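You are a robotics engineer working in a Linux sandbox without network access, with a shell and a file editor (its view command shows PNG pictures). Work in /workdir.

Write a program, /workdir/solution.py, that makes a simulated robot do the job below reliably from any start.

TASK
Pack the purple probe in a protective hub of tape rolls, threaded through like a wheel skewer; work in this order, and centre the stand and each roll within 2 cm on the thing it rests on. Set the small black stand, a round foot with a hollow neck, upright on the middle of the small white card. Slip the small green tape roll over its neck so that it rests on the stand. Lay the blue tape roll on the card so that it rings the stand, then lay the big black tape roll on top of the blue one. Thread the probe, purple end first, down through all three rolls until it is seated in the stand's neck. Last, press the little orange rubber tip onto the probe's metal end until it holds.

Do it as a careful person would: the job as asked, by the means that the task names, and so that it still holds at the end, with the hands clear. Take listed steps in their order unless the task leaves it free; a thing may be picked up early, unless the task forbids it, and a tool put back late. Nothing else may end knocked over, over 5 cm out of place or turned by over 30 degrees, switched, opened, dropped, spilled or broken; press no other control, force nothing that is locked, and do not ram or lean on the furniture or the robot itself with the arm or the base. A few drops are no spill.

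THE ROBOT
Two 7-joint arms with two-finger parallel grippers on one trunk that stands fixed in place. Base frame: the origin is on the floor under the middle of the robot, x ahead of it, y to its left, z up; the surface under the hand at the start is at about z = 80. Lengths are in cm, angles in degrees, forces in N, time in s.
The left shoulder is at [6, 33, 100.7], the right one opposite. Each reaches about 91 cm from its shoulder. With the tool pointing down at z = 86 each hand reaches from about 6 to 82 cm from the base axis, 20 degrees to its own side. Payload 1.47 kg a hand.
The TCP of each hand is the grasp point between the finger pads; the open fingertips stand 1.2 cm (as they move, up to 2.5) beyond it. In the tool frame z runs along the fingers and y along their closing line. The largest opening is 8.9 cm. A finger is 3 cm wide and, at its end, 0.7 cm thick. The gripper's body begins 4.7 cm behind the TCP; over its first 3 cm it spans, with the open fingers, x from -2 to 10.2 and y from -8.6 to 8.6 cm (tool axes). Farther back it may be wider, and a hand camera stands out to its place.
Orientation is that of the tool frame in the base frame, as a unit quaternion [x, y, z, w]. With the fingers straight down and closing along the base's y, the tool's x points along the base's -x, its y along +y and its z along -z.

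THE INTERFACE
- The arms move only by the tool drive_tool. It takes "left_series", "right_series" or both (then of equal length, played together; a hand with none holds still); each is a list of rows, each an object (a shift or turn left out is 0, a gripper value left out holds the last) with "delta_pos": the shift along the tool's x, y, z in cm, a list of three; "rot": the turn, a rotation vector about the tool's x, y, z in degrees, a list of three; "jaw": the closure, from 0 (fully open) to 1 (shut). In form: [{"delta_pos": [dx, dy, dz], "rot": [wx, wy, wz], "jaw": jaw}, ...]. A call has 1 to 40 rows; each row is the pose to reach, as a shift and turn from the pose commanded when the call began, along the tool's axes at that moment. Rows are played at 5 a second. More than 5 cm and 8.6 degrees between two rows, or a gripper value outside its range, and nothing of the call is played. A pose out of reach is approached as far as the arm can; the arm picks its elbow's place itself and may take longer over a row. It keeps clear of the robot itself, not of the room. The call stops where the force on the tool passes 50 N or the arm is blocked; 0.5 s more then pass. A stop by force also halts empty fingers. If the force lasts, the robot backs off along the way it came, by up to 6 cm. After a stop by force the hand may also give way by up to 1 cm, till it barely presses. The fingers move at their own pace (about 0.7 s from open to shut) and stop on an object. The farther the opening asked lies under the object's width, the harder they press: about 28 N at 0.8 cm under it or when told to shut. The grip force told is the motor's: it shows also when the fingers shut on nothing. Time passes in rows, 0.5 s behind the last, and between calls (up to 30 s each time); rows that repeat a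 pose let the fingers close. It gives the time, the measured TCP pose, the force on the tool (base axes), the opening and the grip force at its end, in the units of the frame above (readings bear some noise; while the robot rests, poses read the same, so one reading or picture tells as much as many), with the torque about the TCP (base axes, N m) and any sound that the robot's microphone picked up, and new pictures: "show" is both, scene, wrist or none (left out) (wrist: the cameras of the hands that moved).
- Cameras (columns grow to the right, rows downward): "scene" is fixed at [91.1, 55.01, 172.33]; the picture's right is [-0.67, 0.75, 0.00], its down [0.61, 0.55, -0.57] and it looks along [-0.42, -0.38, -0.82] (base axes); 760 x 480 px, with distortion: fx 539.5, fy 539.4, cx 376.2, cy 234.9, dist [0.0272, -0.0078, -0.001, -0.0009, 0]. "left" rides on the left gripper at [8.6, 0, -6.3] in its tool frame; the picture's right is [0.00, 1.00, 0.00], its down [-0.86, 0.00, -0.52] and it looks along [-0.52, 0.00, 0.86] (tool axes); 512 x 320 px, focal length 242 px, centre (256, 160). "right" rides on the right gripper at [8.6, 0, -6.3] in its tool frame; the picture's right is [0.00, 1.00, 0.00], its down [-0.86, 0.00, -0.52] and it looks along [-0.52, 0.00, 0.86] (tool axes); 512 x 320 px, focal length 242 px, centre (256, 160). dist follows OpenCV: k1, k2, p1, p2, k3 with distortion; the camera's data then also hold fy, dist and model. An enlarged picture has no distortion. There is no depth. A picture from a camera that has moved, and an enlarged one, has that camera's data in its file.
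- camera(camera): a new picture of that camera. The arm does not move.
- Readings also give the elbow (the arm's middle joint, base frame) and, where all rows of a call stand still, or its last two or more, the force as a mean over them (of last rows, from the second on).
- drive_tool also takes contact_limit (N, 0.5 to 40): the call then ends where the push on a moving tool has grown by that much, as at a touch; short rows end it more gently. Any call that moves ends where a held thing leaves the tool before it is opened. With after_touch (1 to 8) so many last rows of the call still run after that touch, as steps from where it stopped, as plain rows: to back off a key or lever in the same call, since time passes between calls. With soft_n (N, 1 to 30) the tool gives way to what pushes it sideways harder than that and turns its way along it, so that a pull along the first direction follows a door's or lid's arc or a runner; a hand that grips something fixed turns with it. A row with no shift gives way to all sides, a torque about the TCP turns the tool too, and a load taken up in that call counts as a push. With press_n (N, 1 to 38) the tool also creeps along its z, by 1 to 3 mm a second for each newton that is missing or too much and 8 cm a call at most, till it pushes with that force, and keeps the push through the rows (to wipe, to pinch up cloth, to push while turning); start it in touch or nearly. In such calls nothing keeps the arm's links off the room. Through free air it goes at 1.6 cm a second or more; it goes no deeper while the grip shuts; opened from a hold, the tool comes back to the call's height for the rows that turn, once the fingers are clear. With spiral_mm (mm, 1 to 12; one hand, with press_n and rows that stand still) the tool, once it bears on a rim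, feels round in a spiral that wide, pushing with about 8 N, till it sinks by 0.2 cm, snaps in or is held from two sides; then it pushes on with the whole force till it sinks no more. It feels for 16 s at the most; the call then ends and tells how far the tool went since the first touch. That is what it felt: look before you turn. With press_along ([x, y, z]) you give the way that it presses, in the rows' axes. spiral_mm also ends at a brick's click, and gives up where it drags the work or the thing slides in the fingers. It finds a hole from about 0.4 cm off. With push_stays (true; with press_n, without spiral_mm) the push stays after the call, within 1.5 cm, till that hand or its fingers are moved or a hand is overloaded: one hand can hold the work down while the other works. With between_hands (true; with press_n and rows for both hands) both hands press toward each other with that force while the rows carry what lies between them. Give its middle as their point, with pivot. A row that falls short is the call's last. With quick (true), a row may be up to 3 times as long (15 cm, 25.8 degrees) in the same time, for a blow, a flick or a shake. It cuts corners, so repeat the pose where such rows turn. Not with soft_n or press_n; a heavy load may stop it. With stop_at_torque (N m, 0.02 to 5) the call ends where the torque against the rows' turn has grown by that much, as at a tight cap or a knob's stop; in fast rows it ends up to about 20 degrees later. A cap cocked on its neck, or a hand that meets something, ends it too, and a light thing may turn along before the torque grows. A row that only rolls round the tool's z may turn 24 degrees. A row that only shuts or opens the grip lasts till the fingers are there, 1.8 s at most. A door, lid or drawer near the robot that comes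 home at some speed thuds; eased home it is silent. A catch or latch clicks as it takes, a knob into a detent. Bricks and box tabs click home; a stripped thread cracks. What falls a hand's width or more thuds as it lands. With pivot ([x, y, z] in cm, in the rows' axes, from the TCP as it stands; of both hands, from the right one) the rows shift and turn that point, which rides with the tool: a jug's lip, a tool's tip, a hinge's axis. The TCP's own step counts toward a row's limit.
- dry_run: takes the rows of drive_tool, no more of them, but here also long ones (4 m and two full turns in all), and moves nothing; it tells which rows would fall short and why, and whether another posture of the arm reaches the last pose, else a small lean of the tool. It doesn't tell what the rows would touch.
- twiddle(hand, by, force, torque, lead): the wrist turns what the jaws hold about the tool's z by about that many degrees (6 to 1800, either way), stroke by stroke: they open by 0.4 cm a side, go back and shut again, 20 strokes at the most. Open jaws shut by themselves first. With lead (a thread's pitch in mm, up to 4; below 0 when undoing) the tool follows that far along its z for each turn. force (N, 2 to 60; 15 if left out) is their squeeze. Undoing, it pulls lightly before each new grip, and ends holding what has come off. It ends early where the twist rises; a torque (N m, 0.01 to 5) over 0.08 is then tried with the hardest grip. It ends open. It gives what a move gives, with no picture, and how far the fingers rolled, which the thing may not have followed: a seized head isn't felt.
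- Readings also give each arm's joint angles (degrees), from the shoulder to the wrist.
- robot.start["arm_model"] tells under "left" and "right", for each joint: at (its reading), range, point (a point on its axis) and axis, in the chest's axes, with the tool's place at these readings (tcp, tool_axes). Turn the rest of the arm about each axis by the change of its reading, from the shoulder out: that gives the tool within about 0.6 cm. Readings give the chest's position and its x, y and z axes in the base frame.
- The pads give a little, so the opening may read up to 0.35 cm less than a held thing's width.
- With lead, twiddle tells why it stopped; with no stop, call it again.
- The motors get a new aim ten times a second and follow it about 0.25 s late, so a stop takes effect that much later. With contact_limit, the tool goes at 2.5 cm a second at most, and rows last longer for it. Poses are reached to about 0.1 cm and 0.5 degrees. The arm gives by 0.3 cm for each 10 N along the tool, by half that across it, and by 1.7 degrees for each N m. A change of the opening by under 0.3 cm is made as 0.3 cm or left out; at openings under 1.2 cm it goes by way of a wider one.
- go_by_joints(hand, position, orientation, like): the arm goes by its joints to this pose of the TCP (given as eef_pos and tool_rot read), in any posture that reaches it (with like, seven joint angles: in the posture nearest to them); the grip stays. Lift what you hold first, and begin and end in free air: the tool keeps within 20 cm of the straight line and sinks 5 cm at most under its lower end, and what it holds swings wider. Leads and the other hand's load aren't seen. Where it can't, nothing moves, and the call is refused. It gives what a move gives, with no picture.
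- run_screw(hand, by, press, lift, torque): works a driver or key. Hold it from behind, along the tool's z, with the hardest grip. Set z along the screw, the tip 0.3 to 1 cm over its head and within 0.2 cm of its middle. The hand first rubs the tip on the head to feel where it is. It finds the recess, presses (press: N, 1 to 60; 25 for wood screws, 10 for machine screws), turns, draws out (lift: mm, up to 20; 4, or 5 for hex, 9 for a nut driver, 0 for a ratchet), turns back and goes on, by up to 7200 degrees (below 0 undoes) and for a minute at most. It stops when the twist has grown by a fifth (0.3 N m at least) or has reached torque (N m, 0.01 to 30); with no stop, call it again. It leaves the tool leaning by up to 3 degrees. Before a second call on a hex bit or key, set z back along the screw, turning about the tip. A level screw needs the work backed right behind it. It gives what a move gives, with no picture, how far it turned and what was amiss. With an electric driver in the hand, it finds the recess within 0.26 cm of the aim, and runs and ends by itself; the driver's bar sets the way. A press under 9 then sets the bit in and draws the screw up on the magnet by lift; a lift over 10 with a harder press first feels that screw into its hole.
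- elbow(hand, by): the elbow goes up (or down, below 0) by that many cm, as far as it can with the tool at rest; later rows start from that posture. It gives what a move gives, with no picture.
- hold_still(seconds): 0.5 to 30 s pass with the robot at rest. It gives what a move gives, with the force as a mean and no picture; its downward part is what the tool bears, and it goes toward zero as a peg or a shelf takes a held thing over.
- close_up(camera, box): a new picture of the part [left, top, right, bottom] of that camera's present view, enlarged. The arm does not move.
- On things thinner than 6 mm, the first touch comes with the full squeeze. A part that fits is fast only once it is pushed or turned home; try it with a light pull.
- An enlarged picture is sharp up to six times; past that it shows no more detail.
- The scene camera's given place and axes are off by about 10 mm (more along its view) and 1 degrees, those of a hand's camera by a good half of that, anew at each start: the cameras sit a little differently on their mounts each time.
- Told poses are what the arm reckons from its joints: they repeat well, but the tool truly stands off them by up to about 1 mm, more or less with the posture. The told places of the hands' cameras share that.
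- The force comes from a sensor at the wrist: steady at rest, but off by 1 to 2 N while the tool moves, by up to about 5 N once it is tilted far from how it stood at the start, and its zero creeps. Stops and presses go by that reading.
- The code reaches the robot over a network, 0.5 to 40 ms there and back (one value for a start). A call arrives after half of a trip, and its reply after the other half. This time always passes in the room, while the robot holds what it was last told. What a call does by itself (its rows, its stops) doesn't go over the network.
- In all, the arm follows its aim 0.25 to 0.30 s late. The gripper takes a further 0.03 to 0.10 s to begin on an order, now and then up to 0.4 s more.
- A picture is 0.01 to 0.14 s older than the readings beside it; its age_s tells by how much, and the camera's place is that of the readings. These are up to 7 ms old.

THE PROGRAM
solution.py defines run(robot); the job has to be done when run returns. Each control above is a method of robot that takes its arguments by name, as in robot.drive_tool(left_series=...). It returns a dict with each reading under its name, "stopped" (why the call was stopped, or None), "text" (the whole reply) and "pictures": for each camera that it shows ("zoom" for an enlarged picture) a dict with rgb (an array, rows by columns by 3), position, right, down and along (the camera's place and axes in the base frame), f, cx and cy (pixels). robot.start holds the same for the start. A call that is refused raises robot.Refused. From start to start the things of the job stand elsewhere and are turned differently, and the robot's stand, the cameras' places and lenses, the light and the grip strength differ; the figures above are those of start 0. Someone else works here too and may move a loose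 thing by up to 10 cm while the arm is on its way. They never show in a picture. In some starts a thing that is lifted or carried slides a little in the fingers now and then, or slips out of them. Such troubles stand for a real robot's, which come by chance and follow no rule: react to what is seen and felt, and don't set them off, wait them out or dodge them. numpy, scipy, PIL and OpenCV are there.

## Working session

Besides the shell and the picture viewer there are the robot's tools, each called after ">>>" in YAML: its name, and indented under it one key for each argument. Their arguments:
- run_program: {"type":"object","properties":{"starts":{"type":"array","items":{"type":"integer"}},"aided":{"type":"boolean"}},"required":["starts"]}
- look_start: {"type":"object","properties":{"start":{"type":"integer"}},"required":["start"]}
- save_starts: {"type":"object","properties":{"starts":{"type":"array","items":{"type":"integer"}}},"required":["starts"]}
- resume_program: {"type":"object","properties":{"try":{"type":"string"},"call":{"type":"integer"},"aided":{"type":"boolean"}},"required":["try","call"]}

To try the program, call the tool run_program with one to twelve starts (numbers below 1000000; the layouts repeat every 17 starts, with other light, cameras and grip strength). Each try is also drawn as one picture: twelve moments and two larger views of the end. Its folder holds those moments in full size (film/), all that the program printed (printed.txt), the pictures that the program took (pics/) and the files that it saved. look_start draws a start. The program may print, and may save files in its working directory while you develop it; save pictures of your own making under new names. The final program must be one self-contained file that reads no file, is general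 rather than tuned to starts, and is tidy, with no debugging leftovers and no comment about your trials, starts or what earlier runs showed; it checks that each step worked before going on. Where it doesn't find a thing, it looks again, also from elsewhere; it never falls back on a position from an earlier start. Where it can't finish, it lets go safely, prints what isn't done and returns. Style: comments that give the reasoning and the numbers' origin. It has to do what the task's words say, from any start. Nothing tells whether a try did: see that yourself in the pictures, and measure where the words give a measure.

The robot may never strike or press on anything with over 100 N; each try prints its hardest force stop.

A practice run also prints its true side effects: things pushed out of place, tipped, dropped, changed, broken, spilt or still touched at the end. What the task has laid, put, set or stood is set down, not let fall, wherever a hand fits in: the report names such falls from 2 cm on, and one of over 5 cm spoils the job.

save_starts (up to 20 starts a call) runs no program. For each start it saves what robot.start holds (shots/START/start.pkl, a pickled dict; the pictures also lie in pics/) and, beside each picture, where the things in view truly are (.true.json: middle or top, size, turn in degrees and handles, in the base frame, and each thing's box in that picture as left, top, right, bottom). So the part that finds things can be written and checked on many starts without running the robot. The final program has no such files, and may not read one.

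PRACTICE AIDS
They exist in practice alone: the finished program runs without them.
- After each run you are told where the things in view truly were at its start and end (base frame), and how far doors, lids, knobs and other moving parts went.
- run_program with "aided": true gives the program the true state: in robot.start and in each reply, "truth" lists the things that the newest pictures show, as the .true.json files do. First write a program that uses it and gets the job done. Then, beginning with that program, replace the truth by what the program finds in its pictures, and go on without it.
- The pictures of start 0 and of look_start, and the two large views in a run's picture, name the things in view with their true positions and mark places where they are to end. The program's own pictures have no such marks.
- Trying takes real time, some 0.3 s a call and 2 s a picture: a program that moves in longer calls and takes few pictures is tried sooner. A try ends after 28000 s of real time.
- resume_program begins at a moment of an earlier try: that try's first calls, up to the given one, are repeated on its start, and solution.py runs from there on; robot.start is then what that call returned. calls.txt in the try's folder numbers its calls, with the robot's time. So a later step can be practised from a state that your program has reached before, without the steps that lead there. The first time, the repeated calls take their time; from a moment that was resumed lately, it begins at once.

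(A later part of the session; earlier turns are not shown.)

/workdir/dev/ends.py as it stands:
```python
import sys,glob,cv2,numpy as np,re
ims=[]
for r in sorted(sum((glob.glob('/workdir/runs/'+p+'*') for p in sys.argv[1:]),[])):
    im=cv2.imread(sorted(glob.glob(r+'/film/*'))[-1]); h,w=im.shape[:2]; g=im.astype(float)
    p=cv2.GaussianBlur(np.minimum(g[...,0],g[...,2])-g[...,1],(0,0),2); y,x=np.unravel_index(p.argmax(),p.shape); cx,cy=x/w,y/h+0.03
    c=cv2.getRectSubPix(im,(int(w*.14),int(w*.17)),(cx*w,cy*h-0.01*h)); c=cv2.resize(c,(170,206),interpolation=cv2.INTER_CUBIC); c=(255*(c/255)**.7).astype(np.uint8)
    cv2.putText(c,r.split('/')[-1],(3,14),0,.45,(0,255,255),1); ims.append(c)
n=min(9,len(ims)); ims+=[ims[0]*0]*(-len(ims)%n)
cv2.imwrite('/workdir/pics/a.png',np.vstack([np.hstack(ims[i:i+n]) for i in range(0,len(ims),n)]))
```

View /workdir/pics/a.png

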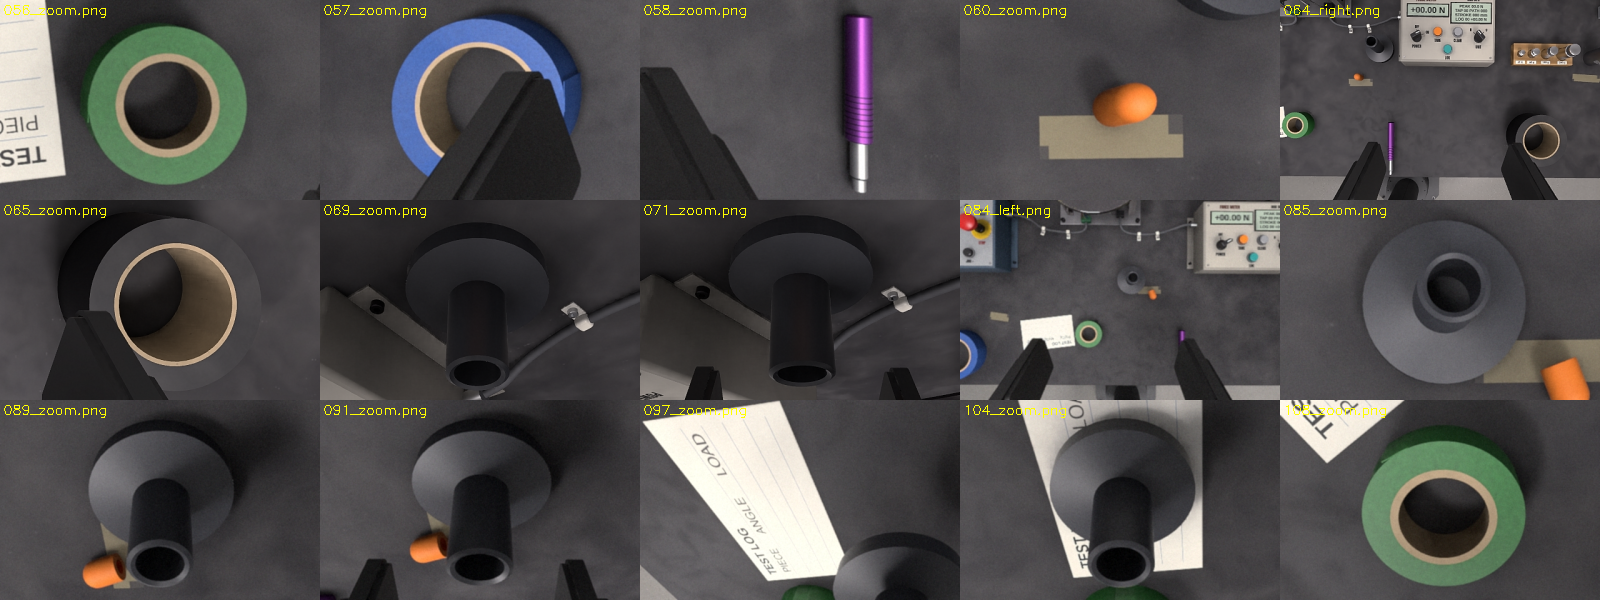

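>>> run_program:
  starts: [164,165,166,167,168,169,170,171,172,173,174,175]

```text
start 164: the program ran to its end; ended at 342 s after 173 calls; force stops 0; side effects: none; picture: runs/048_start164/film.png
truly, at the start (base frame, cm): probe stand middle [65.4, 11.2, 82.7], turned 25.0 degrees; test log card middle [49.3, 12.9, 80.0], turned 113.0 degrees; insulating tape middle [51.7, 27.4, 80.9], turned 19.0 degrees; masking tape middle [54.6, 41.7, 81.2], turned -151.0 degrees; duct tape middle [43.0, -26.0, 82.4], turned -174.0 degrees; touch probe middle [45.6, -15.0, 80.8], turned -90.0 degrees; probe stand well top [65.4, 11.2, 80.8], turned 25.0 degrees; rubber tip middle [63.0, -7.0, 81.1], turned -90.0 degrees; plus jog button middle [69.2, 32.3, 85.6], slid to -0.0 (shut 0.0, open 0.4); meter switch middle [71.3, -21.7, 85.7], turned to 60.0 degrees (shut 0.0, open 60.0); minus jog button middle [69.2, 36.3, 85.6], slid to -0.0 (shut 0.0, open 0.4); log button middle [68.7, -28.5, 85.2], slid to -0.0 (shut 0.0, open 0.4); sweep button middle [69.2, 40.7, 85.6], slid to -0.0 (shut 0.0, open 0.4); stop knob middle [74.3, 29.9, 87.9], slid to 0.0 (shut 0.0, open 0.8); home button middle [69.2, 44.7, 85.6], slid to -0.0 (shut 0.0, open 0.4); tare button middle [72.5, -26.3, 85.2], slid to -0.0 (shut 0.0, open 0.4)
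truly, at the end (base frame, cm): probe stand middle [49.5, 12.8, 82.8], turned 19.0 degrees; test log card middle [49.3, 12.9, 80.0], turned 113.0 degrees; insulating tape middle [49.8, 12.9, 82.3], turned 19.0 degrees; masking tape middle [49.2, 12.7, 81.3], turned -153.0 degrees; duct tape middle [49.8, 13.1, 85.0], turned -167.0 degrees; touch probe middle [49.5, 12.9, 87.3], turned -57.0 degrees; rubber tip middle [49.5, 12.9, 93.8], turned -85.0 degrees
truly, parts that move: plus jog button slides from 0 (shut) to 4 (open) mm: -0 at the start, -0 to -0 on the way, -0 at the end; meter switch turns from 0 (shut) to 60 (open) degrees: 60 at the start, 60 to 60 on the way, 60 at the end; minus jog button slides from 0 (shut) to 4 (open) mm: -0 at the start, -0 to -0 on the way, -0 at the end; log button slides from 0 (shut) to 4 (open) mm: -0 at the start, -0 to -0 on the way, -0 at the end; sweep button slides from 0 (shut) to 4 (open) mm: -0 at the start, -0 to -0 on the way, -0 at the end; stop knob slides from 0 (shut) to 8 (open) mm: 0 at the start, 0 to 0 on the way, 0 at the end; home button slides from 0 (shut) to 4 (open) mm: -0 at the start, -0 to -0 on the way, -0 at the end; tare button slides from 0 (shut) to 4 (open) mm: -0 at the start, -0 to -0 on the way, -0 at the end
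set the stand on the card: done
slip the green roll over its neck: done
lay the blue roll round the stand: done
lay the black roll on the blue one: done
seat the probe in the neck: done
press the rubber tip onto the probe: done
All steps are done.

start 165: the program ran to its end; ended at 1577 s after 796 calls; force stops 0; side effects: none; picture: runs/048_start165/film.png
truly, at the start (base frame, cm): probe stand middle [67.3, 3.0, 82.7], turned -66.0 degrees; test log card middle [49.8, 12.8, 80.0], turned -133.0 degrees; insulating tape middle [65.0, 15.6, 80.9], turned -104.0 degrees; masking tape middle [53.7, 50.0, 81.2], turned 68.0 degrees; duct tape middle [54.4, -41.6, 82.4], turned -105.0 degrees; touch probe middle [50.6, -15.0, 80.8], turned -90.0 degrees; probe stand well top [67.3, 3.0, 80.8], turned -66.0 degrees; rubber tip middle [68.0, -7.0, 81.1], turned -90.0 degrees
truly, at the end (base frame, cm): probe stand middle [49.9, 12.8, 82.8], turned -69.0 degrees; test log card middle [49.8, 12.8, 80.0], turned -133.0 degrees; insulating tape middle [49.9, 12.7, 82.3], turned -101.0 degrees; masking tape middle [49.7, 12.7, 81.3], turned 71.0 degrees; duct tape middle [50.0, 13.1, 85.0], turned -98.0 degrees; touch probe middle [50.0, 12.7, 87.3], turned -4.0 degrees; probe stand well top [49.9, 12.8, 80.9], turned -69.0 degrees; rubber tip middle [50.0, 12.7, 93.8], turned -85.0 degrees
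truly, parts that move: plus jog button slides from 0 (shut) to 4 (open) mm: -0 at the start, -0 to -0 on the way, -0 at the end; stop knob slides from 0 (shut) to 8 (open) mm: 0 at the start, 0 to 0 on the way, 0 at the end; minus jog button slides from 0 (shut) to 4 (open) mm: -0 at the start, -0 to -0 on the way, -0 at the end; sweep button slides from 0 (shut) to 4 (open) mm: -0 at the start, -0 to -0 on the way, -0 at the end; home button slides from 0 (shut) to 4 (open) mm: -0 at the start, -0 to -0 on the way, -0 at the end; angle dial turns from -120 (shut) to 120 (open) degrees: 120 at the start, 120 to 120 on the way, 120 at the end; speed dial turns from -40 (shut) to 40 (open) degrees: 40 at the start, 40 to 40 on the way, 40 at the end; go button slides from 0 (shut) to 4 (open) mm: -0 at the start, -0 to -0 on the way, -0 at the end
set the stand on the card: done
slip the green roll over its neck: done
lay the blue roll round the stand: done
lay the black roll on the blue one: done
the left arm finds no way; trying again
the left arm finds no way; trying again
the left arm finds no way; trying again
the left arm finds no way; trying again
the left hand did not get where it should; trying again
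the left arm finds no way; trying again
the left arm finds no way; trying again
the left arm finds no way; trying again
the left arm finds no way; trying again
the left arm finds no way; trying again
the left arm finds no way; trying again
the left arm finds no way; trying again
the left arm finds no way; trying again
the left arm finds no way; trying again
the left arm finds no way; trying again
seat the probe in the neck: done
press the rubber tip onto the probe: done
All steps are done.

start 166: the program ran to its end; ended at 358 s after 182 calls; force stops 0; side effects: none; picture: runs/048_start166/film.png
truly, at the start (base frame, cm): probe stand middle [71.5, -0.3, 82.7], turned 135.0 degrees; test log card middle [53.0, -4.8, 80.0], turned 51.0 degrees; insulating tape middle [57.2, 11.3, 80.9], turned -84.0 degrees; masking tape middle [57.5, 42.7, 81.2], turned 77.0 degrees; duct tape middle [56.7, -39.1, 82.4], turned -18.0 degrees; touch probe middle [45.6, -20.0, 80.8], turned -90.0 degrees; probe stand well top [71.5, -0.3, 80.8], turned 135.0 degrees; plus jog button middle [69.2, 27.3, 85.6], slid to -0.0 (shut 0.0, open 0.4); minus jog button middle [69.2, 31.3, 85.6], slid to -0.0 (shut 0.0, open 0.4); sweep button middle [69.2, 35.7, 85.6], slid to -0.0 (shut 0.0, open 0.4); stop knob middle [74.3, 24.9, 87.9], slid to 0.0 (shut 0.0, open 0.8); home button middle [69.2, 39.7, 85.6], slid to -0.0 (shut 0.0, open 0.4); go button middle [69.2, 43.7, 85.6], slid to -0.0 (shut 0.0, open 0.4); speed dial middle [73.9, 37.3, 86.1], turned to 40.0 degrees (shut -40.0, open 40.0); rubber tip middle [63.0, -12.0, 81.1], turned -90.0 degrees; angle dial middle [78.1, 30.7, 86.1], turned to 120.0 degrees (shut -120.0, open 120.0)
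truly, at the end (base frame, cm): probe stand middle [53.1, -4.8, 82.8], turned 133.0 degrees; test log card middle [53.0, -4.8, 80.0], turned 51.0 degrees; insulating tape middle [53.2, -4.5, 82.3], turned -86.0 degrees; masking tape middle [53.1, -4.9, 81.3], turned 72.0 degrees; duct tape middle [53.4, -4.9, 85.0], turned -14.0 degrees; touch probe middle [53.0, -4.9, 87.3], turned -45.0 degrees; probe stand well top [53.1, -4.8, 80.9], turned 133.0 degrees
truly, parts that move: plus jog button slides from 0 (shut) to 4 (open) mm: -0 at the start, -0 to -0 on the way, -0 at the end; minus jog button slides from 0 (shut) to 4 (open) mm: -0 at the start, -0 to -0 on the way, -0 at the end; sweep button slides from 0 (shut) to 4 (open) mm: -0 at the start, -0 to -0 on the way, -0 at the end; stop knob slides from 0 (shut) to 8 (open) mm: 0 at the start, 0 to 0 on the way, 0 at the end; home button slides from 0 (shut) to 4 (open) mm: -0 at the start, -0 to -0 on the way, -0 at the end; go button slides from 0 (shut) to 4 (open) mm: -0 at the start, -0 to -0 on the way, -0 at the end; speed dial turns from -40 (shut) to 40 (open) degrees: 40 at the start, 40 to 40 on the way, 40 at the end; angle dial turns from -120 (shut) to 120 (open) degrees: 120 at the start, 120 to 120 on the way, 120 at the end
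set the stand on the card: done
slip the green roll over its neck: done
the blue roll slipped out of the fingers; trying again
lay the blue roll round the stand: done
lay the black roll on the blue one: done
seat the probe in the neck: done
press the rubber tip onto the probe: done
All steps are done.

start 167: the program ran to its end; ended at 379 s after 186 calls; force stops 0; side effects: none; picture: runs/048_start167/film.png
truly, at the start (base frame, cm): probe stand middle [70.4, 4.5, 82.7], turned -111.0 degrees; test log card middle [47.1, 4.8, 80.0], turned 170.0 degrees; insulating tape middle [57.9, 17.4, 80.9], turned -24.0 degrees; masking tape middle [54.3, 32.1, 81.2], turned -44.0 degrees; duct tape middle [52.1, -36.7, 82.4], turned 45.0 degrees; touch probe middle [45.6, -15.0, 80.8], turned -90.0 degrees; probe stand well top [70.4, 4.5, 80.8], turned -111.0 degrees; rubber tip middle [63.0, -7.0, 81.1], turned -90.0 degrees; log button middle [68.7, -28.5, 85.2], slid to -0.0 (shut 0.0, open 0.4); meter switch middle [71.3, -21.7, 85.7], turned to 60.0 degrees (shut 0.0, open 60.0); tare button middle [72.5, -26.3, 85.2], slid to -0.0 (shut 0.0, open 0.4); clear button middle [72.5, -30.7, 85.2], slid to -0.0 (shut 0.0, open 0.4); unit dial middle [71.3, -35.3, 85.7], turned to -40.0 degrees (shut -40.0, open 40.0)
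truly, at the end (base frame, cm): probe stand middle [47.1, 4.7, 82.8], turned -129.0 degrees; test log card middle [47.1, 4.8, 80.0], turned 170.0 degrees; insulating tape middle [47.1, 4.6, 82.3], turned -25.0 degrees; masking tape middle [47.2, 5.0, 81.3], turned -46.0 degrees; duct tape middle [47.5, 5.0, 85.0], turned 50.0 degrees; touch probe middle [47.0, 4.6, 87.3], turned -60.0 degrees
truly, parts that move: log button slides from 0 (shut) to 4 (open) mm: -0 at the start, -0 to -0 on the way, -0 at the end; meter switch turns from 0 (shut) to 60 (open) degrees: 60 at the start, 60 to 60 on the way, 60 at the end; tare button slides from 0 (shut) to 4 (open) mm: -0 at the start, -0 to -0 on the way, -0 at the end; clear button slides from 0 (shut) to 4 (open) mm: -0 at the start, -0 to -0 on the way, -0 at the end; unit dial turns from -40 (shut) to 40 (open) degrees: -40 at the start, -40 to -40 on the way, -40 at the end; stop knob slides from 0 (shut) to 8 (open) mm: 0 at the start, 0 to 0 on the way, 0 at the end; plus jog button slides from 0 (shut) to 4 (open) mm: -0 at the start, -0 to -0 on the way, -0 at the end; minus jog button slides from 0 (shut) to 4 (open) mm: -0 at the start, -0 to -0 on the way, -0 at the end
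the stand slipped out of the fingers; trying again
set the stand on the card: done
slip the green roll over its neck: done
lay the blue roll round the stand: done
lay the black roll on the blue one: done
seat the probe in the neck: done
press the rubber tip onto the probe: done
All steps are done.

start 168: the program ran to its end; ended at 369 s after 178 calls; force stops 0; side effects: none; picture: runs/048_start168/film.png
truly, at the start (base frame, cm): probe stand middle [76.4, 7.5, 82.7], turned 11.0 degrees; test log card middle [50.7, 18.1, 80.0], turned 47.0 degrees; insulating tape middle [48.9, 3.0, 80.9], turned 66.0 degrees; masking tape middle [58.4, 36.5, 81.2], turned -29.0 degrees; duct tape middle [59.9, -44.7, 82.4], turned -157.0 degrees; touch probe middle [50.6, -15.0, 80.8], turned -90.0 degrees; probe stand well top [76.4, 7.5, 80.8], turned 11.0 degrees; plus jog button middle [74.2, 32.3, 85.6], slid to -0.0 (shut 0.0, open 0.4); rubber tip middle [68.0, -7.0, 81.1], turned -90.0 degrees; minus jog button middle [74.2, 36.3, 85.6], slid to -0.0 (shut 0.0, open 0.4); stop knob middle [79.3, 29.9, 87.9], slid to 0.0 (shut 0.0, open 0.8); sweep button middle [74.2, 40.7, 85.6], slid to -0.0 (shut 0.0, open 0.4)
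truly, at the end (base frame, cm): probe stand middle [50.7, 18.1, 82.8], turned 22.0 degrees; test log card middle [50.7, 18.1, 80.0], turned 47.0 degrees; insulating tape middle [50.7, 18.4, 82.3], turned 63.0 degrees; masking tape middle [50.7, 17.8, 81.3], turned -27.0 degrees; duct tape middle [50.7, 18.2, 85.0], turned -164.0 degrees; touch probe middle [50.6, 18.2, 87.3], turned -29.0 degrees; rubber tip middle [50.6, 18.2, 93.8], turned -36.0 degrees
truly, parts that move: plus jog button slides from 0 (shut) to 4 (open) mm: -0 at the start, -0 to -0 on the way, -0 at the end; minus jog button slides from 0 (shut) to 4 (open) mm: -0 at the start, -0 to -0 on the way, -0 at the end; stop knob slides from 0 (shut) to 8 (open) mm: 0 at the start, 0 to 0 on the way, 0 at the end; sweep button slides from 0 (shut) to 4 (open) mm: -0 at the start, -0 to -0 on the way, -0 at the end; angle dial turns from -120 (shut) to 120 (open) degrees: 120 at the start, 120 to 120 on the way, 120 at the end; speed dial turns from -40 (shut) to 40 (open) degrees: 40 at the start, 40 to 40 on the way, 40 at the end; turntable turns from 0 (shut) to 90 (open) degrees: 90 at the start, 90 to 90 on the way, 90 at the end; home button slides from 0 (shut) to 4 (open) mm: -0 at the start, -0 to -0 on the way, -0 at the end
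the stand slipped out of the fingers; trying again
set the stand on the card: done
slip the green roll over its neck: done
lay the blue roll round the stand: done
lay the black roll on the blue one: done
seat the probe in the neck: done
press the rubber tip onto the probe: done
All steps are done.

start 169: the program ran to its end; ended at 372 s after 195 calls; force stops 0; side effects: none; picture: runs/048_start169/film.png
truly, at the start (base frame, cm): probe stand middle [75.1, 5.5, 82.7], turned -130.0 degrees; test log card middle [54.2, 17.6, 80.0], turned -113.0 degrees; insulating tape middle [64.6, 42.5, 80.9], turned 93.0 degrees; masking tape middle [68.7, 19.9, 81.2], turned 75.0 degrees; duct tape middle [53.0, -44.6, 82.4], turned 162.0 degrees; touch probe middle [50.6, -10.0, 80.8], turned -90.0 degrees; probe stand well top [75.1, 5.5, 80.8], turned -130.0 degrees; rubber tip middle [68.0, -2.0, 81.1], turned -90.0 degrees; log button middle [73.7, -23.5, 85.2], slid to -0.0 (shut 0.0, open 0.4); meter switch middle [76.3, -16.7, 85.7], turned to 60.0 degrees (shut 0.0, open 60.0); tare button middle [77.5, -21.3, 85.2], slid to -0.0 (shut 0.0, open 0.4); clear button middle [77.5, -25.7, 85.2], slid to -0.0 (shut 0.0, open 0.4); unit dial middle [76.3, -30.3, 85.7], turned to -40.0 degrees (shut -40.0, open 40.0); plus jog button middle [74.2, 37.3, 85.6], slid to -0.0 (shut 0.0, open 0.4)
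truly, at the end (base frame, cm): probe stand middle [54.3, 17.5, 82.8], turned -122.0 degrees; test log card middle [54.2, 17.6, 80.0], turned -113.0 degrees; insulating tape middle [54.5, 17.7, 82.3], turned 84.0 degrees; masking tape middle [54.1, 17.4, 81.3], turned 74.0 degrees; duct tape middle [54.2, 17.3, 85.0], turned 162.0 degrees; touch probe middle [54.2, 17.6, 87.3], turned -146.0 degrees; probe stand well top [54.3, 17.5, 80.9], turned -122.0 degrees; rubber tip middle [54.2, 17.6, 93.8], turned -41.0 degrees
truly, parts that move: log button slides from 0 (shut) to 4 (open) mm: -0 at the start, -0 to -0 on the way, -0 at the end; meter switch turns from 0 (shut) to 60 (open) degrees: 60 at the start, 60 to 60 on the way, 60 at the end; tare button slides from 0 (shut) to 4 (open) mm: -0 at the start, -0 to -0 on the way, -0 at the end; clear button slides from 0 (shut) to 4 (open) mm: -0 at the start, -0 to -0 on the way, -0 at the end; unit dial turns from -40 (shut) to 40 (open) degrees: -40 at the start, -40 to -40 on the way, -40 at the end; plus jog button slides from 0 (shut) to 4 (open) mm: -0 at the start, -0 to -0 on the way, -0 at the end; stop knob slides from 0 (shut) to 8 (open) mm: 0 at the start, 0 to 0 on the way, 0 at the end; minus jog button slides from 0 (shut) to 4 (open) mm: -0 at the start, -0 to -0 on the way, -0 at the end
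set the stand on the card: done
the green roll slipped out of the fingers; trying again
the green roll slipped out of the fingers; trying again
slip the green roll over its neck: done
lay the blue roll round the stand: done
lay the black roll on the blue one: done
seat the probe in the neck: done
press the rubber tip onto the probe: done
All steps are done.

start 170: the program ran to its end; ended at 393 s after 192 calls; force stops 0; side effects: none; picture: runs/048_start170/film.png
truly, at the start (base frame, cm): probe stand middle [69.8, 9.5, 82.7], turned -131.0 degrees; test log card middle [55.7, 7.7, 80.0], turned 77.0 degrees; insulating tape middle [49.7, 24.5, 80.9], turned 8.0 degrees; masking tape middle [60.2, 51.9, 81.2], turned -163.0 degrees; duct tape middle [45.9, -38.3, 82.4], turned 57.0 degrees; touch probe middle [45.6, -10.0, 80.8], turned -90.0 degrees; probe stand well top [69.8, 9.5, 80.8], turned -131.0 degrees; rubber tip middle [63.0, -2.0, 81.1], turned -90.0 degrees; meter switch middle [71.3, -16.7, 85.7], turned to 60.0 degrees (shut 0.0, open 60.0); log button middle [68.7, -23.5, 85.2], slid to -0.0 (shut 0.0, open 0.4); tare button middle [72.5, -21.3, 85.2], slid to -0.0 (shut 0.0, open 0.4); clear button middle [72.5, -25.7, 85.2], slid to -0.0 (shut 0.0, open 0.4); plus jog button middle [69.2, 37.3, 85.6], slid to -0.0 (shut 0.0, open 0.4); unit dial middle [71.3, -30.3, 85.7], turned to -40.0 degrees (shut -40.0, open 40.0); minus jog button middle [69.2, 41.3, 85.6], slid to -0.0 (shut 0.0, open 0.4); stop knob middle [74.3, 34.9, 87.9], slid to 0.0 (shut 0.0, open 0.8)
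truly, at the end (base frame, cm): probe stand middle [55.8, 7.7, 82.8], turned -153.0 degrees; test log card middle [55.7, 7.7, 80.0], turned 77.0 degrees; insulating tape middle [56.0, 7.7, 82.3], turned 4.0 degrees; masking tape middle [55.5, 7.7, 81.3], turned -164.0 degrees; duct tape middle [56.3, 8.3, 85.0], turned 60.0 degrees; touch probe middle [55.8, 7.5, 87.3], turned -46.0 degrees
truly, parts that move: meter switch turns from 0 (shut) to 60 (open) degrees: 60 at the start, 60 to 60 on the way, 60 at the end; log button slides from 0 (shut) to 4 (open) mm: -0 at the start, -0 to -0 on the way, -0 at the end; tare button slides from 0 (shut) to 4 (open) mm: -0 at the start, -0 to -0 on the way, -0 at the end; clear button slides from 0 (shut) to 4 (open) mm: -0 at the start, -0 to -0 on the way, -0 at the end; plus jog button slides from 0 (shut) to 4 (open) mm: -0 at the start, -0 to -0 on the way, -0 at the end; unit dial turns from -40 (shut) to 40 (open) degrees: -40 at the start, -40 to -40 on the way, -40 at the end; minus jog button slides from 0 (shut) to 4 (open) mm: -0 at the start, -0 to -0 on the way, -0 at the end; stop knob slides from 0 (shut) to 8 (open) mm: 0 at the start, 0 to 0 on the way, 0 at the end
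set the stand on the card: done
slip the green roll over its neck: done
lay the blue roll round the stand: done
lay the black roll on the blue one: done
seat the probe in the neck: done
press the rubber tip onto the probe: done
All steps are done.

start 171: the program ran to its end; ended at 328 s after 172 calls; force stops 0; side effects: none; picture: runs/048_start171/film.png
truly, at the start (base frame, cm): probe stand middle [57.3, 3.0, 82.7], turned -107.0 degrees; test log card middle [47.8, -10.4, 80.0], turned 160.0 degrees; insulating tape middle [38.9, 8.6, 80.9], turned -64.0 degrees; masking tape middle [51.0, 20.3, 81.2], turned 100.0 degrees; duct tape middle [49.0, -53.9, 82.4], turned -165.0 degrees; touch probe middle [40.6, -20.0, 80.8], turned -90.0 degrees; probe stand well top [57.3, 3.0, 80.8], turned -107.0 degrees; rubber tip middle [58.0, -12.0, 81.1], turned -90.0 degrees; plus jog button middle [64.2, 27.3, 85.6], slid to -0.0 (shut 0.0, open 0.4); meter switch middle [66.3, -26.7, 85.7], turned to 60.0 degrees (shut 0.0, open 60.0); log button middle [63.7, -33.5, 85.2], slid to -0.0 (shut 0.0, open 0.4); minus jog button middle [64.2, 31.3, 85.6], slid to -0.0 (shut 0.0, open 0.4); stop knob middle [69.3, 24.9, 87.9], slid to 0.0 (shut 0.0, open 0.8); tare button middle [67.5, -31.3, 85.2], slid to -0.0 (shut 0.0, open 0.4); sweep button middle [64.2, 35.7, 85.6], slid to -0.0 (shut 0.0, open 0.4); clear button middle [67.5, -35.7, 85.2], slid to -0.0 (shut 0.0, open 0.4)
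truly, at the end (base frame, cm): probe stand middle [47.9, -10.4, 82.8], turned -101.0 degrees; test log card middle [47.8, -10.4, 80.0], turned 159.0 degrees; insulating tape middle [48.2, -10.2, 82.3], turned -65.0 degrees; masking tape middle [47.7, -10.7, 81.3], turned 103.0 degrees; duct tape middle [48.2, -9.8, 85.0], turned -156.0 degrees; touch probe middle [47.8, -10.3, 87.3], turned -27.0 degrees; probe stand well top [47.9, -10.4, 80.9], turned -101.0 degrees; go button middle [64.2, 43.7, 85.6], slid to -0.0 (shut 0.0, open 0.4); home button middle [64.2, 39.7, 85.6], slid to -0.0 (shut 0.0, open 0.4); sweep button middle [64.2, 35.7, 85.6], slid to -0.0 (shut 0.0, open 0.4); 20 g test weight middle [64.0, -51.3, 81.9], turned -90.0 degrees; 50 g test weight middle [64.0, -54.1, 82.2], turned -90.0 degrees; log button middle [63.7, -33.5, 85.2], slid to -0.0 (shut 0.0, open 0.4); unit dial middle [66.3, -40.3, 85.7], turned to -40.0 degrees (shut -40.0, open 40.0); 100 g test weight middle [64.0, -57.5, 82.6], turned -90.0 degrees; rubber tip middle [47.8, -10.3, 93.8], turned -85.0 degrees
truly, parts that move: plus jog button slides from 0 (shut) to 4 (open) mm: -0 at the start, -0 to -0 on the way, -0 at the end; meter switch turns from 0 (shut) to 60 (open) degrees: 60 at the start, 60 to 60 on the way, 60 at the end; log button slides from 0 (shut) to 4 (open) mm: -0 at the start, -0 to -0 on the way, -0 at the end; minus jog button slides from 0 (shut) to 4 (open) mm: -0 at the start, -0 to -0 on the way, -0 at the end; stop knob slides from 0 (shut) to 8 (open) mm: 0 at the start, 0 to 0 on the way, 0 at the end; tare button slides from 0 (shut) to 4 (open) mm: -0 at the start, -0 to -0 on the way, -0 at the end; sweep button slides from 0 (shut)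 to 4 (open) mm: -0 at the start, -0 to -0 on the way, -0 at the end; clear button slides from 0 (shut) to 4 (open) mm: -0 at the start, -0 to -0 on the way, -0 at the end
set the stand on the card: done
slip the green roll over its neck: done
lay the blue roll round the stand: done
lay the black roll on the blue one: done
seat the probe in the neck: done
press the rubber tip onto the probe: done
All steps are done.

start 172: the program ran to its end; ended at 377 s after 185 calls; force stops 0; side effects: none; picture: runs/048_start172/film.png
truly, at the start (base frame, cm): probe stand middle [72.5, 26.4, 82.8], turned 88.0 degrees; test log card middle [44.8, 9.5, 80.0], turned -179.0 degrees; insulating tape middle [62.5, 11.2, 80.9], turned -23.0 degrees; masking tape middle [49.4, 27.8, 81.2], turned 111.0 degrees; duct tape middle [45.7, -44.0, 82.4], turned -84.0 degrees; touch probe middle [45.6, -10.0, 80.8], turned -90.0 degrees; probe stand well top [72.6, 26.4, 80.9], turned 88.0 degrees; log button middle [68.7, -23.5, 85.2], slid to -0.0 (shut 0.0, open 0.4); rubber tip middle [63.0, -2.0, 81.1], turned -90.0 degrees; meter switch middle [71.3, -16.7, 85.7], turned to 60.0 degrees (shut 0.0, open 60.0); tare button middle [72.5, -21.3, 85.2], slid to -0.0 (shut 0.0, open 0.4); clear button middle [72.5, -25.7, 85.2], slid to -0.0 (shut 0.0, open 0.4); unit dial middle [71.3, -30.3, 85.7], turned to -40.0 degrees (shut -40.0, open 40.0); plus jog button middle [69.2, 37.3, 85.6], slid to -0.0 (shut 0.0, open 0.4); minus jog button middle [69.2, 41.3, 85.6], slid to -0.0 (shut 0.0, open 0.4); stop knob middle [74.3, 34.9, 87.9], slid to 0.0 (shut 0.0, open 0.8)
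truly, at the end (base frame, cm): probe stand middle [45.2, 9.4, 82.8], turned 90.0 degrees; test log card middle [44.8, 9.5, 80.0], turned -179.0 degrees; insulating tape middle [45.1, 9.3, 82.3], turned -23.0 degrees; masking tape middle [45.0, 9.3, 81.3], turned 110.0 degrees; duct tape middle [45.5, 8.9, 85.0], turned -79.0 degrees; touch probe middle [45.0, 9.4, 87.3], turned -124.0 degrees; rubber tip middle [45.0, 9.4, 93.8], turned -92.0 degrees
truly, parts that move: log button slides from 0 (shut) to 4 (open) mm: -0 at the start, -0 to -0 on the way, -0 at the end; meter switch turns from 0 (shut) to 60 (open) degrees: 60 at the start, 60 to 60 on the way, 60 at the end; tare button slides from 0 (shut) to 4 (open) mm: -0 at the start, -0 to -0 on the way, -0 at the end; clear button slides from 0 (shut) to 4 (open) mm: -0 at the start, -0 to -0 on the way, -0 at the end; unit dial turns from -40 (shut) to 40 (open) degrees: -40 at the start, -40 to -40 on the way, -40 at the end; plus jog button slides from 0 (shut) to 4 (open) mm: -0 at the start, -0 to -0 on the way, -0 at the end; minus jog button slides from 0 (shut) to 4 (open) mm: -0 at the start, -0 to -0 on the way, -0 at the end; stop knob slides from 0 (shut) to 8 (open) mm: 0 at the start, 0 to 0 on the way, 0 at the end
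the stand slipped out of the fingers; trying again
set the stand on the card: done
slip the green roll over its neck: done
lay the blue roll round the stand: done
lay the black roll on the blue one: done
seat the probe in the neck: done
press the rubber tip onto the probe: done
All steps are done.

start 173: the program ran to its end; ended at 343 s after 171 calls; force stops 0; side effects: none; picture: runs/048_start173/film.png
truly, at the start (base frame, cm): probe stand middle [61.9, 7.3, 82.7], turned 26.0 degrees; test log card middle [39.9, -3.5, 80.0], turned 28.0 degrees; insulating tape middle [38.7, 9.3, 80.9], turned 133.0 degrees; masking tape middle [54.2, 35.9, 81.2], turned 4.0 degrees; duct tape middle [43.7, -39.3, 82.4], turned -167.0 degrees; touch probe middle [40.6, -15.0, 80.8], turned -90.0 degrees; probe stand well top [61.9, 7.3, 80.8], turned 26.0 degrees; rubber tip middle [58.0, -7.0, 81.1], turned -90.0 degrees; log button middle [63.7, -28.5, 85.2], slid to -0.0 (shut 0.0, open 0.4); meter switch middle [66.3, -21.7, 85.7], turned to 60.0 degrees (shut 0.0, open 60.0); tare button middle [67.5, -26.3, 85.2], slid to -0.0 (shut 0.0, open 0.4); plus jog button middle [64.2, 32.3, 85.6], slid to -0.0 (shut 0.0, open 0.4); clear button middle [67.5, -30.7, 85.2], slid to -0.0 (shut 0.0, open 0.4); unit dial middle [66.3, -35.3, 85.7], turned to -40.0 degrees (shut -40.0, open 40.0); minus jog button middle [64.2, 36.3, 85.6], slid to -0.0 (shut 0.0, open 0.4); stop knob middle [69.3, 29.9, 87.9], slid to 0.0 (shut 0.0, open 0.8)
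truly, at the end (base frame, cm): probe stand middle [39.9, -3.6, 82.8], turned 21.0 degrees; test log card middle [39.9, -3.5, 80.0], turned 28.0 degrees; insulating tape middle [40.1, -3.7, 82.3], turned 130.0 degrees; masking tape middle [39.6, -3.6, 81.3], turned 2.0 degrees; duct tape middle [40.4, -3.3, 85.0], turned -162.0 degrees; touch probe middle [39.7, -3.7, 87.3], turned -64.0 degrees; go button middle [64.2, 48.7, 85.6], slid to -0.0 (shut 0.0, open 0.4); home button middle [64.2, 44.7, 85.6], slid to -0.0 (shut 0.0, open 0.4); sweep button middle [64.2, 40.7, 85.6], slid to -0.0 (shut 0.0, open 0.4); minus jog button middle [64.2, 36.3, 85.6], slid to -0.0 (shut 0.0, open 0.4); 100 g test weight middle [64.0, -52.5, 82.6], turned -90.0 degrees; 50 g test weight middle [64.0, -49.1, 82.2], turned -90.0 degrees; 20 g test weight middle [64.0, -46.3, 81.9], turned -90.0 degrees; 200 g test weight middle [64.0, -56.5, 83.1], turned -90.0 degrees; weight block middle [64.0, -51.9, 80.8], turned -90.0 degrees; plus jog button middle [64.2, 32.3, 85.6], slid to -0.0 (shut 0.0, open 0.4)
truly, parts that move: log button slides from 0 (shut) to 4 (open) mm: -0 at the start, -0 to -0 on the way, -0 at the end; meter switch turns from 0 (shut) to 60 (open) degrees: 60 at the start, 60 to 60 on the way, 60 at the end; tare button slides from 0 (shut) to 4 (open) mm: -0 at the start, -0 to -0 on the way, -0 at the end; plus jog button slides from 0 (shut) to 4 (open) mm: -0 at the start, -0 to -0 on the way, -0 at the end; clear button slides from 0 (shut) to 4 (open) mm: -0 at the start, -0 to -0 on the way, -0 at the end; unit dial turns from -40 (shut) to 40 (open) degrees: -40 at the start, -40 to -40 on the way, -40 at the end; minus jog button slides from 0 (shut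) to 4 (open) mm: -0 at the start, -0 to -0 on the way, -0 at the end; stop knob slides from 0 (shut) to 8 (open) mm: 0 at the start, 0 to 0 on the way, 0 at the end
set the stand on the card: done
slip the green roll over its neck: done
lay the blue roll round the stand: done
lay the black roll on the blue one: done
seat the probe in the neck: done
press the rubber tip onto the probe: done
All steps are done.

start 174: the program ran to its end; ended at 359 s after 182 calls; force stops 0; side effects: none; picture: runs/048_start174/film.png
truly, at the start (base frame, cm): probe stand middle [63.0, 12.7, 82.7], turned -65.0 degrees; test log card middle [46.6, 4.4, 80.0], turned 108.0 degrees; insulating tape middle [55.6, 28.4, 80.9], turned -40.0 degrees; masking tape middle [49.6, 43.9, 81.2], turned -132.0 degrees; duct tape middle [48.5, -19.3, 82.4], turned -82.0 degrees; touch probe middle [40.6, -10.0, 80.8], turned -90.0 degrees; probe stand well top [63.0, 12.7, 80.8], turned -65.0 degrees; plus jog button middle [64.2, 37.3, 85.6], slid to -0.0 (shut 0.0, open 0.4); minus jog button middle [64.2, 41.3, 85.6], slid to -0.0 (shut 0.0, open 0.4); stop knob middle [69.3, 34.9, 87.9], slid to 0.0 (shut 0.0, open 0.8); sweep button middle [64.2, 45.7, 85.6], slid to -0.0 (shut 0.0, open 0.4); rubber tip middle [58.0, -2.0, 81.1], turned -90.0 degrees; home button middle [64.2, 49.7, 85.6], slid to -0.0 (shut 0.0, open 0.4); meter switch middle [66.3, -16.7, 85.7], turned to 60.0 degrees (shut 0.0, open 60.0); log button middle [63.7, -23.5, 85.2], slid to -0.0 (shut 0.0, open 0.4); speed dial middle [68.9, 47.3, 86.1], turned to 40.0 degrees (shut -40.0, open 40.0)
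truly, at the end (base frame, cm): probe stand middle [46.7, 4.3, 82.8], turned -63.0 degrees; test log card middle [46.6, 4.4, 80.0], turned 108.0 degrees; insulating tape middle [47.0, 4.3, 82.3], turned -42.0 degrees; masking tape middle [46.4, 4.3, 81.3], turned -131.0 degrees; duct tape middle [46.5, 4.4, 85.0], turned -78.0 degrees; touch probe middle [46.6, 4.4, 87.3], turned -45.0 degrees; home button middle [64.2, 49.7, 85.6], slid to -0.0 (shut 0.0, open 0.4); sweep button middle [64.2, 45.7, 85.6], slid to -0.0 (shut 0.0, open 0.4); go button middle [64.2, 53.7, 85.6], slid to -0.0 (shut 0.0, open 0.4); minus jog button middle [64.2, 41.3, 85.6], slid to -0.0 (shut 0.0, open 0.4); plus jog button middle [64.2, 37.3, 85.6], slid to -0.0 (shut 0.0, open 0.4); 200 g test weight middle [64.0, -51.5, 83.1], turned -90.0 degrees; 500 g test weight middle [63.5, -60.0, 83.1], turned -90.0 degrees; weight block middle [64.0, -46.9, 80.8], turned -90.0 degrees; speed dial middle [68.9, 47.3, 86.1], turned to 40.0 degrees (shut -40.0, open 40.0); drive switch middle [68.9, 53.3, 86.1], turned to 60.0 degrees (shut 0.0, open 60.0)
truly, parts that move: plus jog button slides from 0 (shut) to 4 (open) mm: -0 at the start, -0 to -0 on the way, -0 at the end; minus jog button slides from 0 (shut) to 4 (open) mm: -0 at the start, -0 to -0 on the way, -0 at the end; stop knob slides from 0 (shut) to 8 (open) mm: 0 at the start, 0 to 0 on the way, 0 at the end; sweep button slides from 0 (shut) to 4 (open) mm: -0 at the start, -0 to -0 on the way, -0 at the end; home button slides from 0 (shut) to 4 (open) mm: -0 at the start, -0 to -0 on the way, -0 at the end; meter switch turns from 0 (shut) to 60 (open) degrees: 60 at the start, 60 to 60 on the way, 60 at the end; log button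 slides from 0 (shut) to 4 (open) mm: -0 at the start, -0 to -0 on the way, -0 at the end; speed dial turns from -40 (shut) to 40 (open) degrees: 40 at the start, 40 to 40 on the way, 40 at the end
set the stand on the card: done
slip the green roll over its neck: done
lay the blue roll round the stand: done
lay the black roll on the blue one: done
seat the probe in the neck: done
press the rubber tip onto the probe: done
All steps are done.

start 175: the program ran to its end; ended at 348 s after 178 calls; force stops 0; side effects: none; picture: runs/048_start175/film.png
truly, at the start (base frame, cm): probe stand middle [69.5, -1.4, 82.7], turned 80.0 degrees; test log card middle [51.6, 3.2, 80.0], turned -73.0 degrees; insulating tape middle [62.0, 26.2, 80.9], turned 18.0 degrees; masking tape middle [47.5, 18.0, 81.2], turned -102.0 degrees; duct tape middle [47.7, -31.5, 82.4], turned -128.0 degrees; touch probe middle [45.6, -20.0, 80.8], turned -90.0 degrees; probe stand well top [69.5, -1.4, 80.8], turned 80.0 degrees; rubber tip middle [63.0, -12.0, 81.1], turned -90.0 degrees; plus jog button middle [69.2, 27.3, 85.6], slid to -0.0 (shut 0.0, open 0.4); minus jog button middle [69.2, 31.3, 85.6], slid to -0.0 (shut 0.0, open 0.4)
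truly, at the end (base frame, cm): probe stand middle [51.7, 3.2, 82.8], turned 81.0 degrees; test log card middle [51.6, 3.2, 80.0], turned -73.0 degrees; insulating tape middle [51.8, 3.3, 82.3], turned 36.0 degrees; masking tape middle [51.6, 3.4, 81.3], turned -110.0 degrees; duct tape middle [51.9, 3.1, 85.0], turned -133.0 degrees; touch probe middle [51.7, 3.2, 87.3], turned 146.0 degrees
truly, parts that move: plus jog button slides from 0 (shut) to 4 (open) mm: -0 at the start, -0 to -0 on the way, -0 at the end; minus jog button slides from 0 (shut) to 4 (open) mm: -0 at the start, -0 to -0 on the way, -0 at the end; stop knob slides from 0 (shut) to 8 (open) mm: 0 at the start, 0 to 0 on the way, 0 at the end; sweep button slides from 0 (shut) to 4 (open) mm: -0 at the start, -0 to -0 on the way, -0 at the end; home button slides from 0 (shut) to 4 (open) mm: -0 at the start, -0 to -0 on the way, -0 at the end; angle dial turns from -120 (shut) to 120 (open) degrees: 120 at the start, 120 to 120 on the way, 120 at the end; speed dial turns from -40 (shut) to 40 (open) degrees: 40 at the start, 40 to 40 on the way, 40 at the end; go button slides from 0 (shut) to 4 (open) mm: -0 at the start, -0 to -0 on the way, -0 at the end
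set the stand on the card: done
slip the green roll over its neck: done
lay the blue roll round the stand: done
lay the black roll on the blue one: done
seat the probe in the neck: done
press the rubber tip onto the probe: done
All steps are done.
```

```bash
cd /workdir; md5sum solution.py; python3 dev/ends.py 048; ls runs/048_start165; cat runs/048_start165/printed.txt | head -60
```

```text
cfae8443356e54ed75c4abb370524570  solution.py
calls.txt
film
film.png
pics
printed.txt
solution.py
set the stand on the card: done
slip the green roll over its neck: done
lay the blue roll round the stand: done
lay the black roll on the blue one: done
the left arm finds no way; trying again
the left arm finds no way; trying again
the left arm finds no way; trying again
the left arm finds no way; trying again
the left hand did not get where it should; trying again
the left arm finds no way; trying again
the left arm finds no way; trying again
the left arm finds no way; trying again
the left arm finds no way; trying again
the left arm finds no way; trying again
the left arm finds no way; trying again
the left arm finds no way; trying again
the left arm finds no way; trying again
the left arm finds no way; trying again
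the left arm finds no way; trying again
seat the probe in the neck: done
press the rubber tip onto the probe: done
All steps are done.
```

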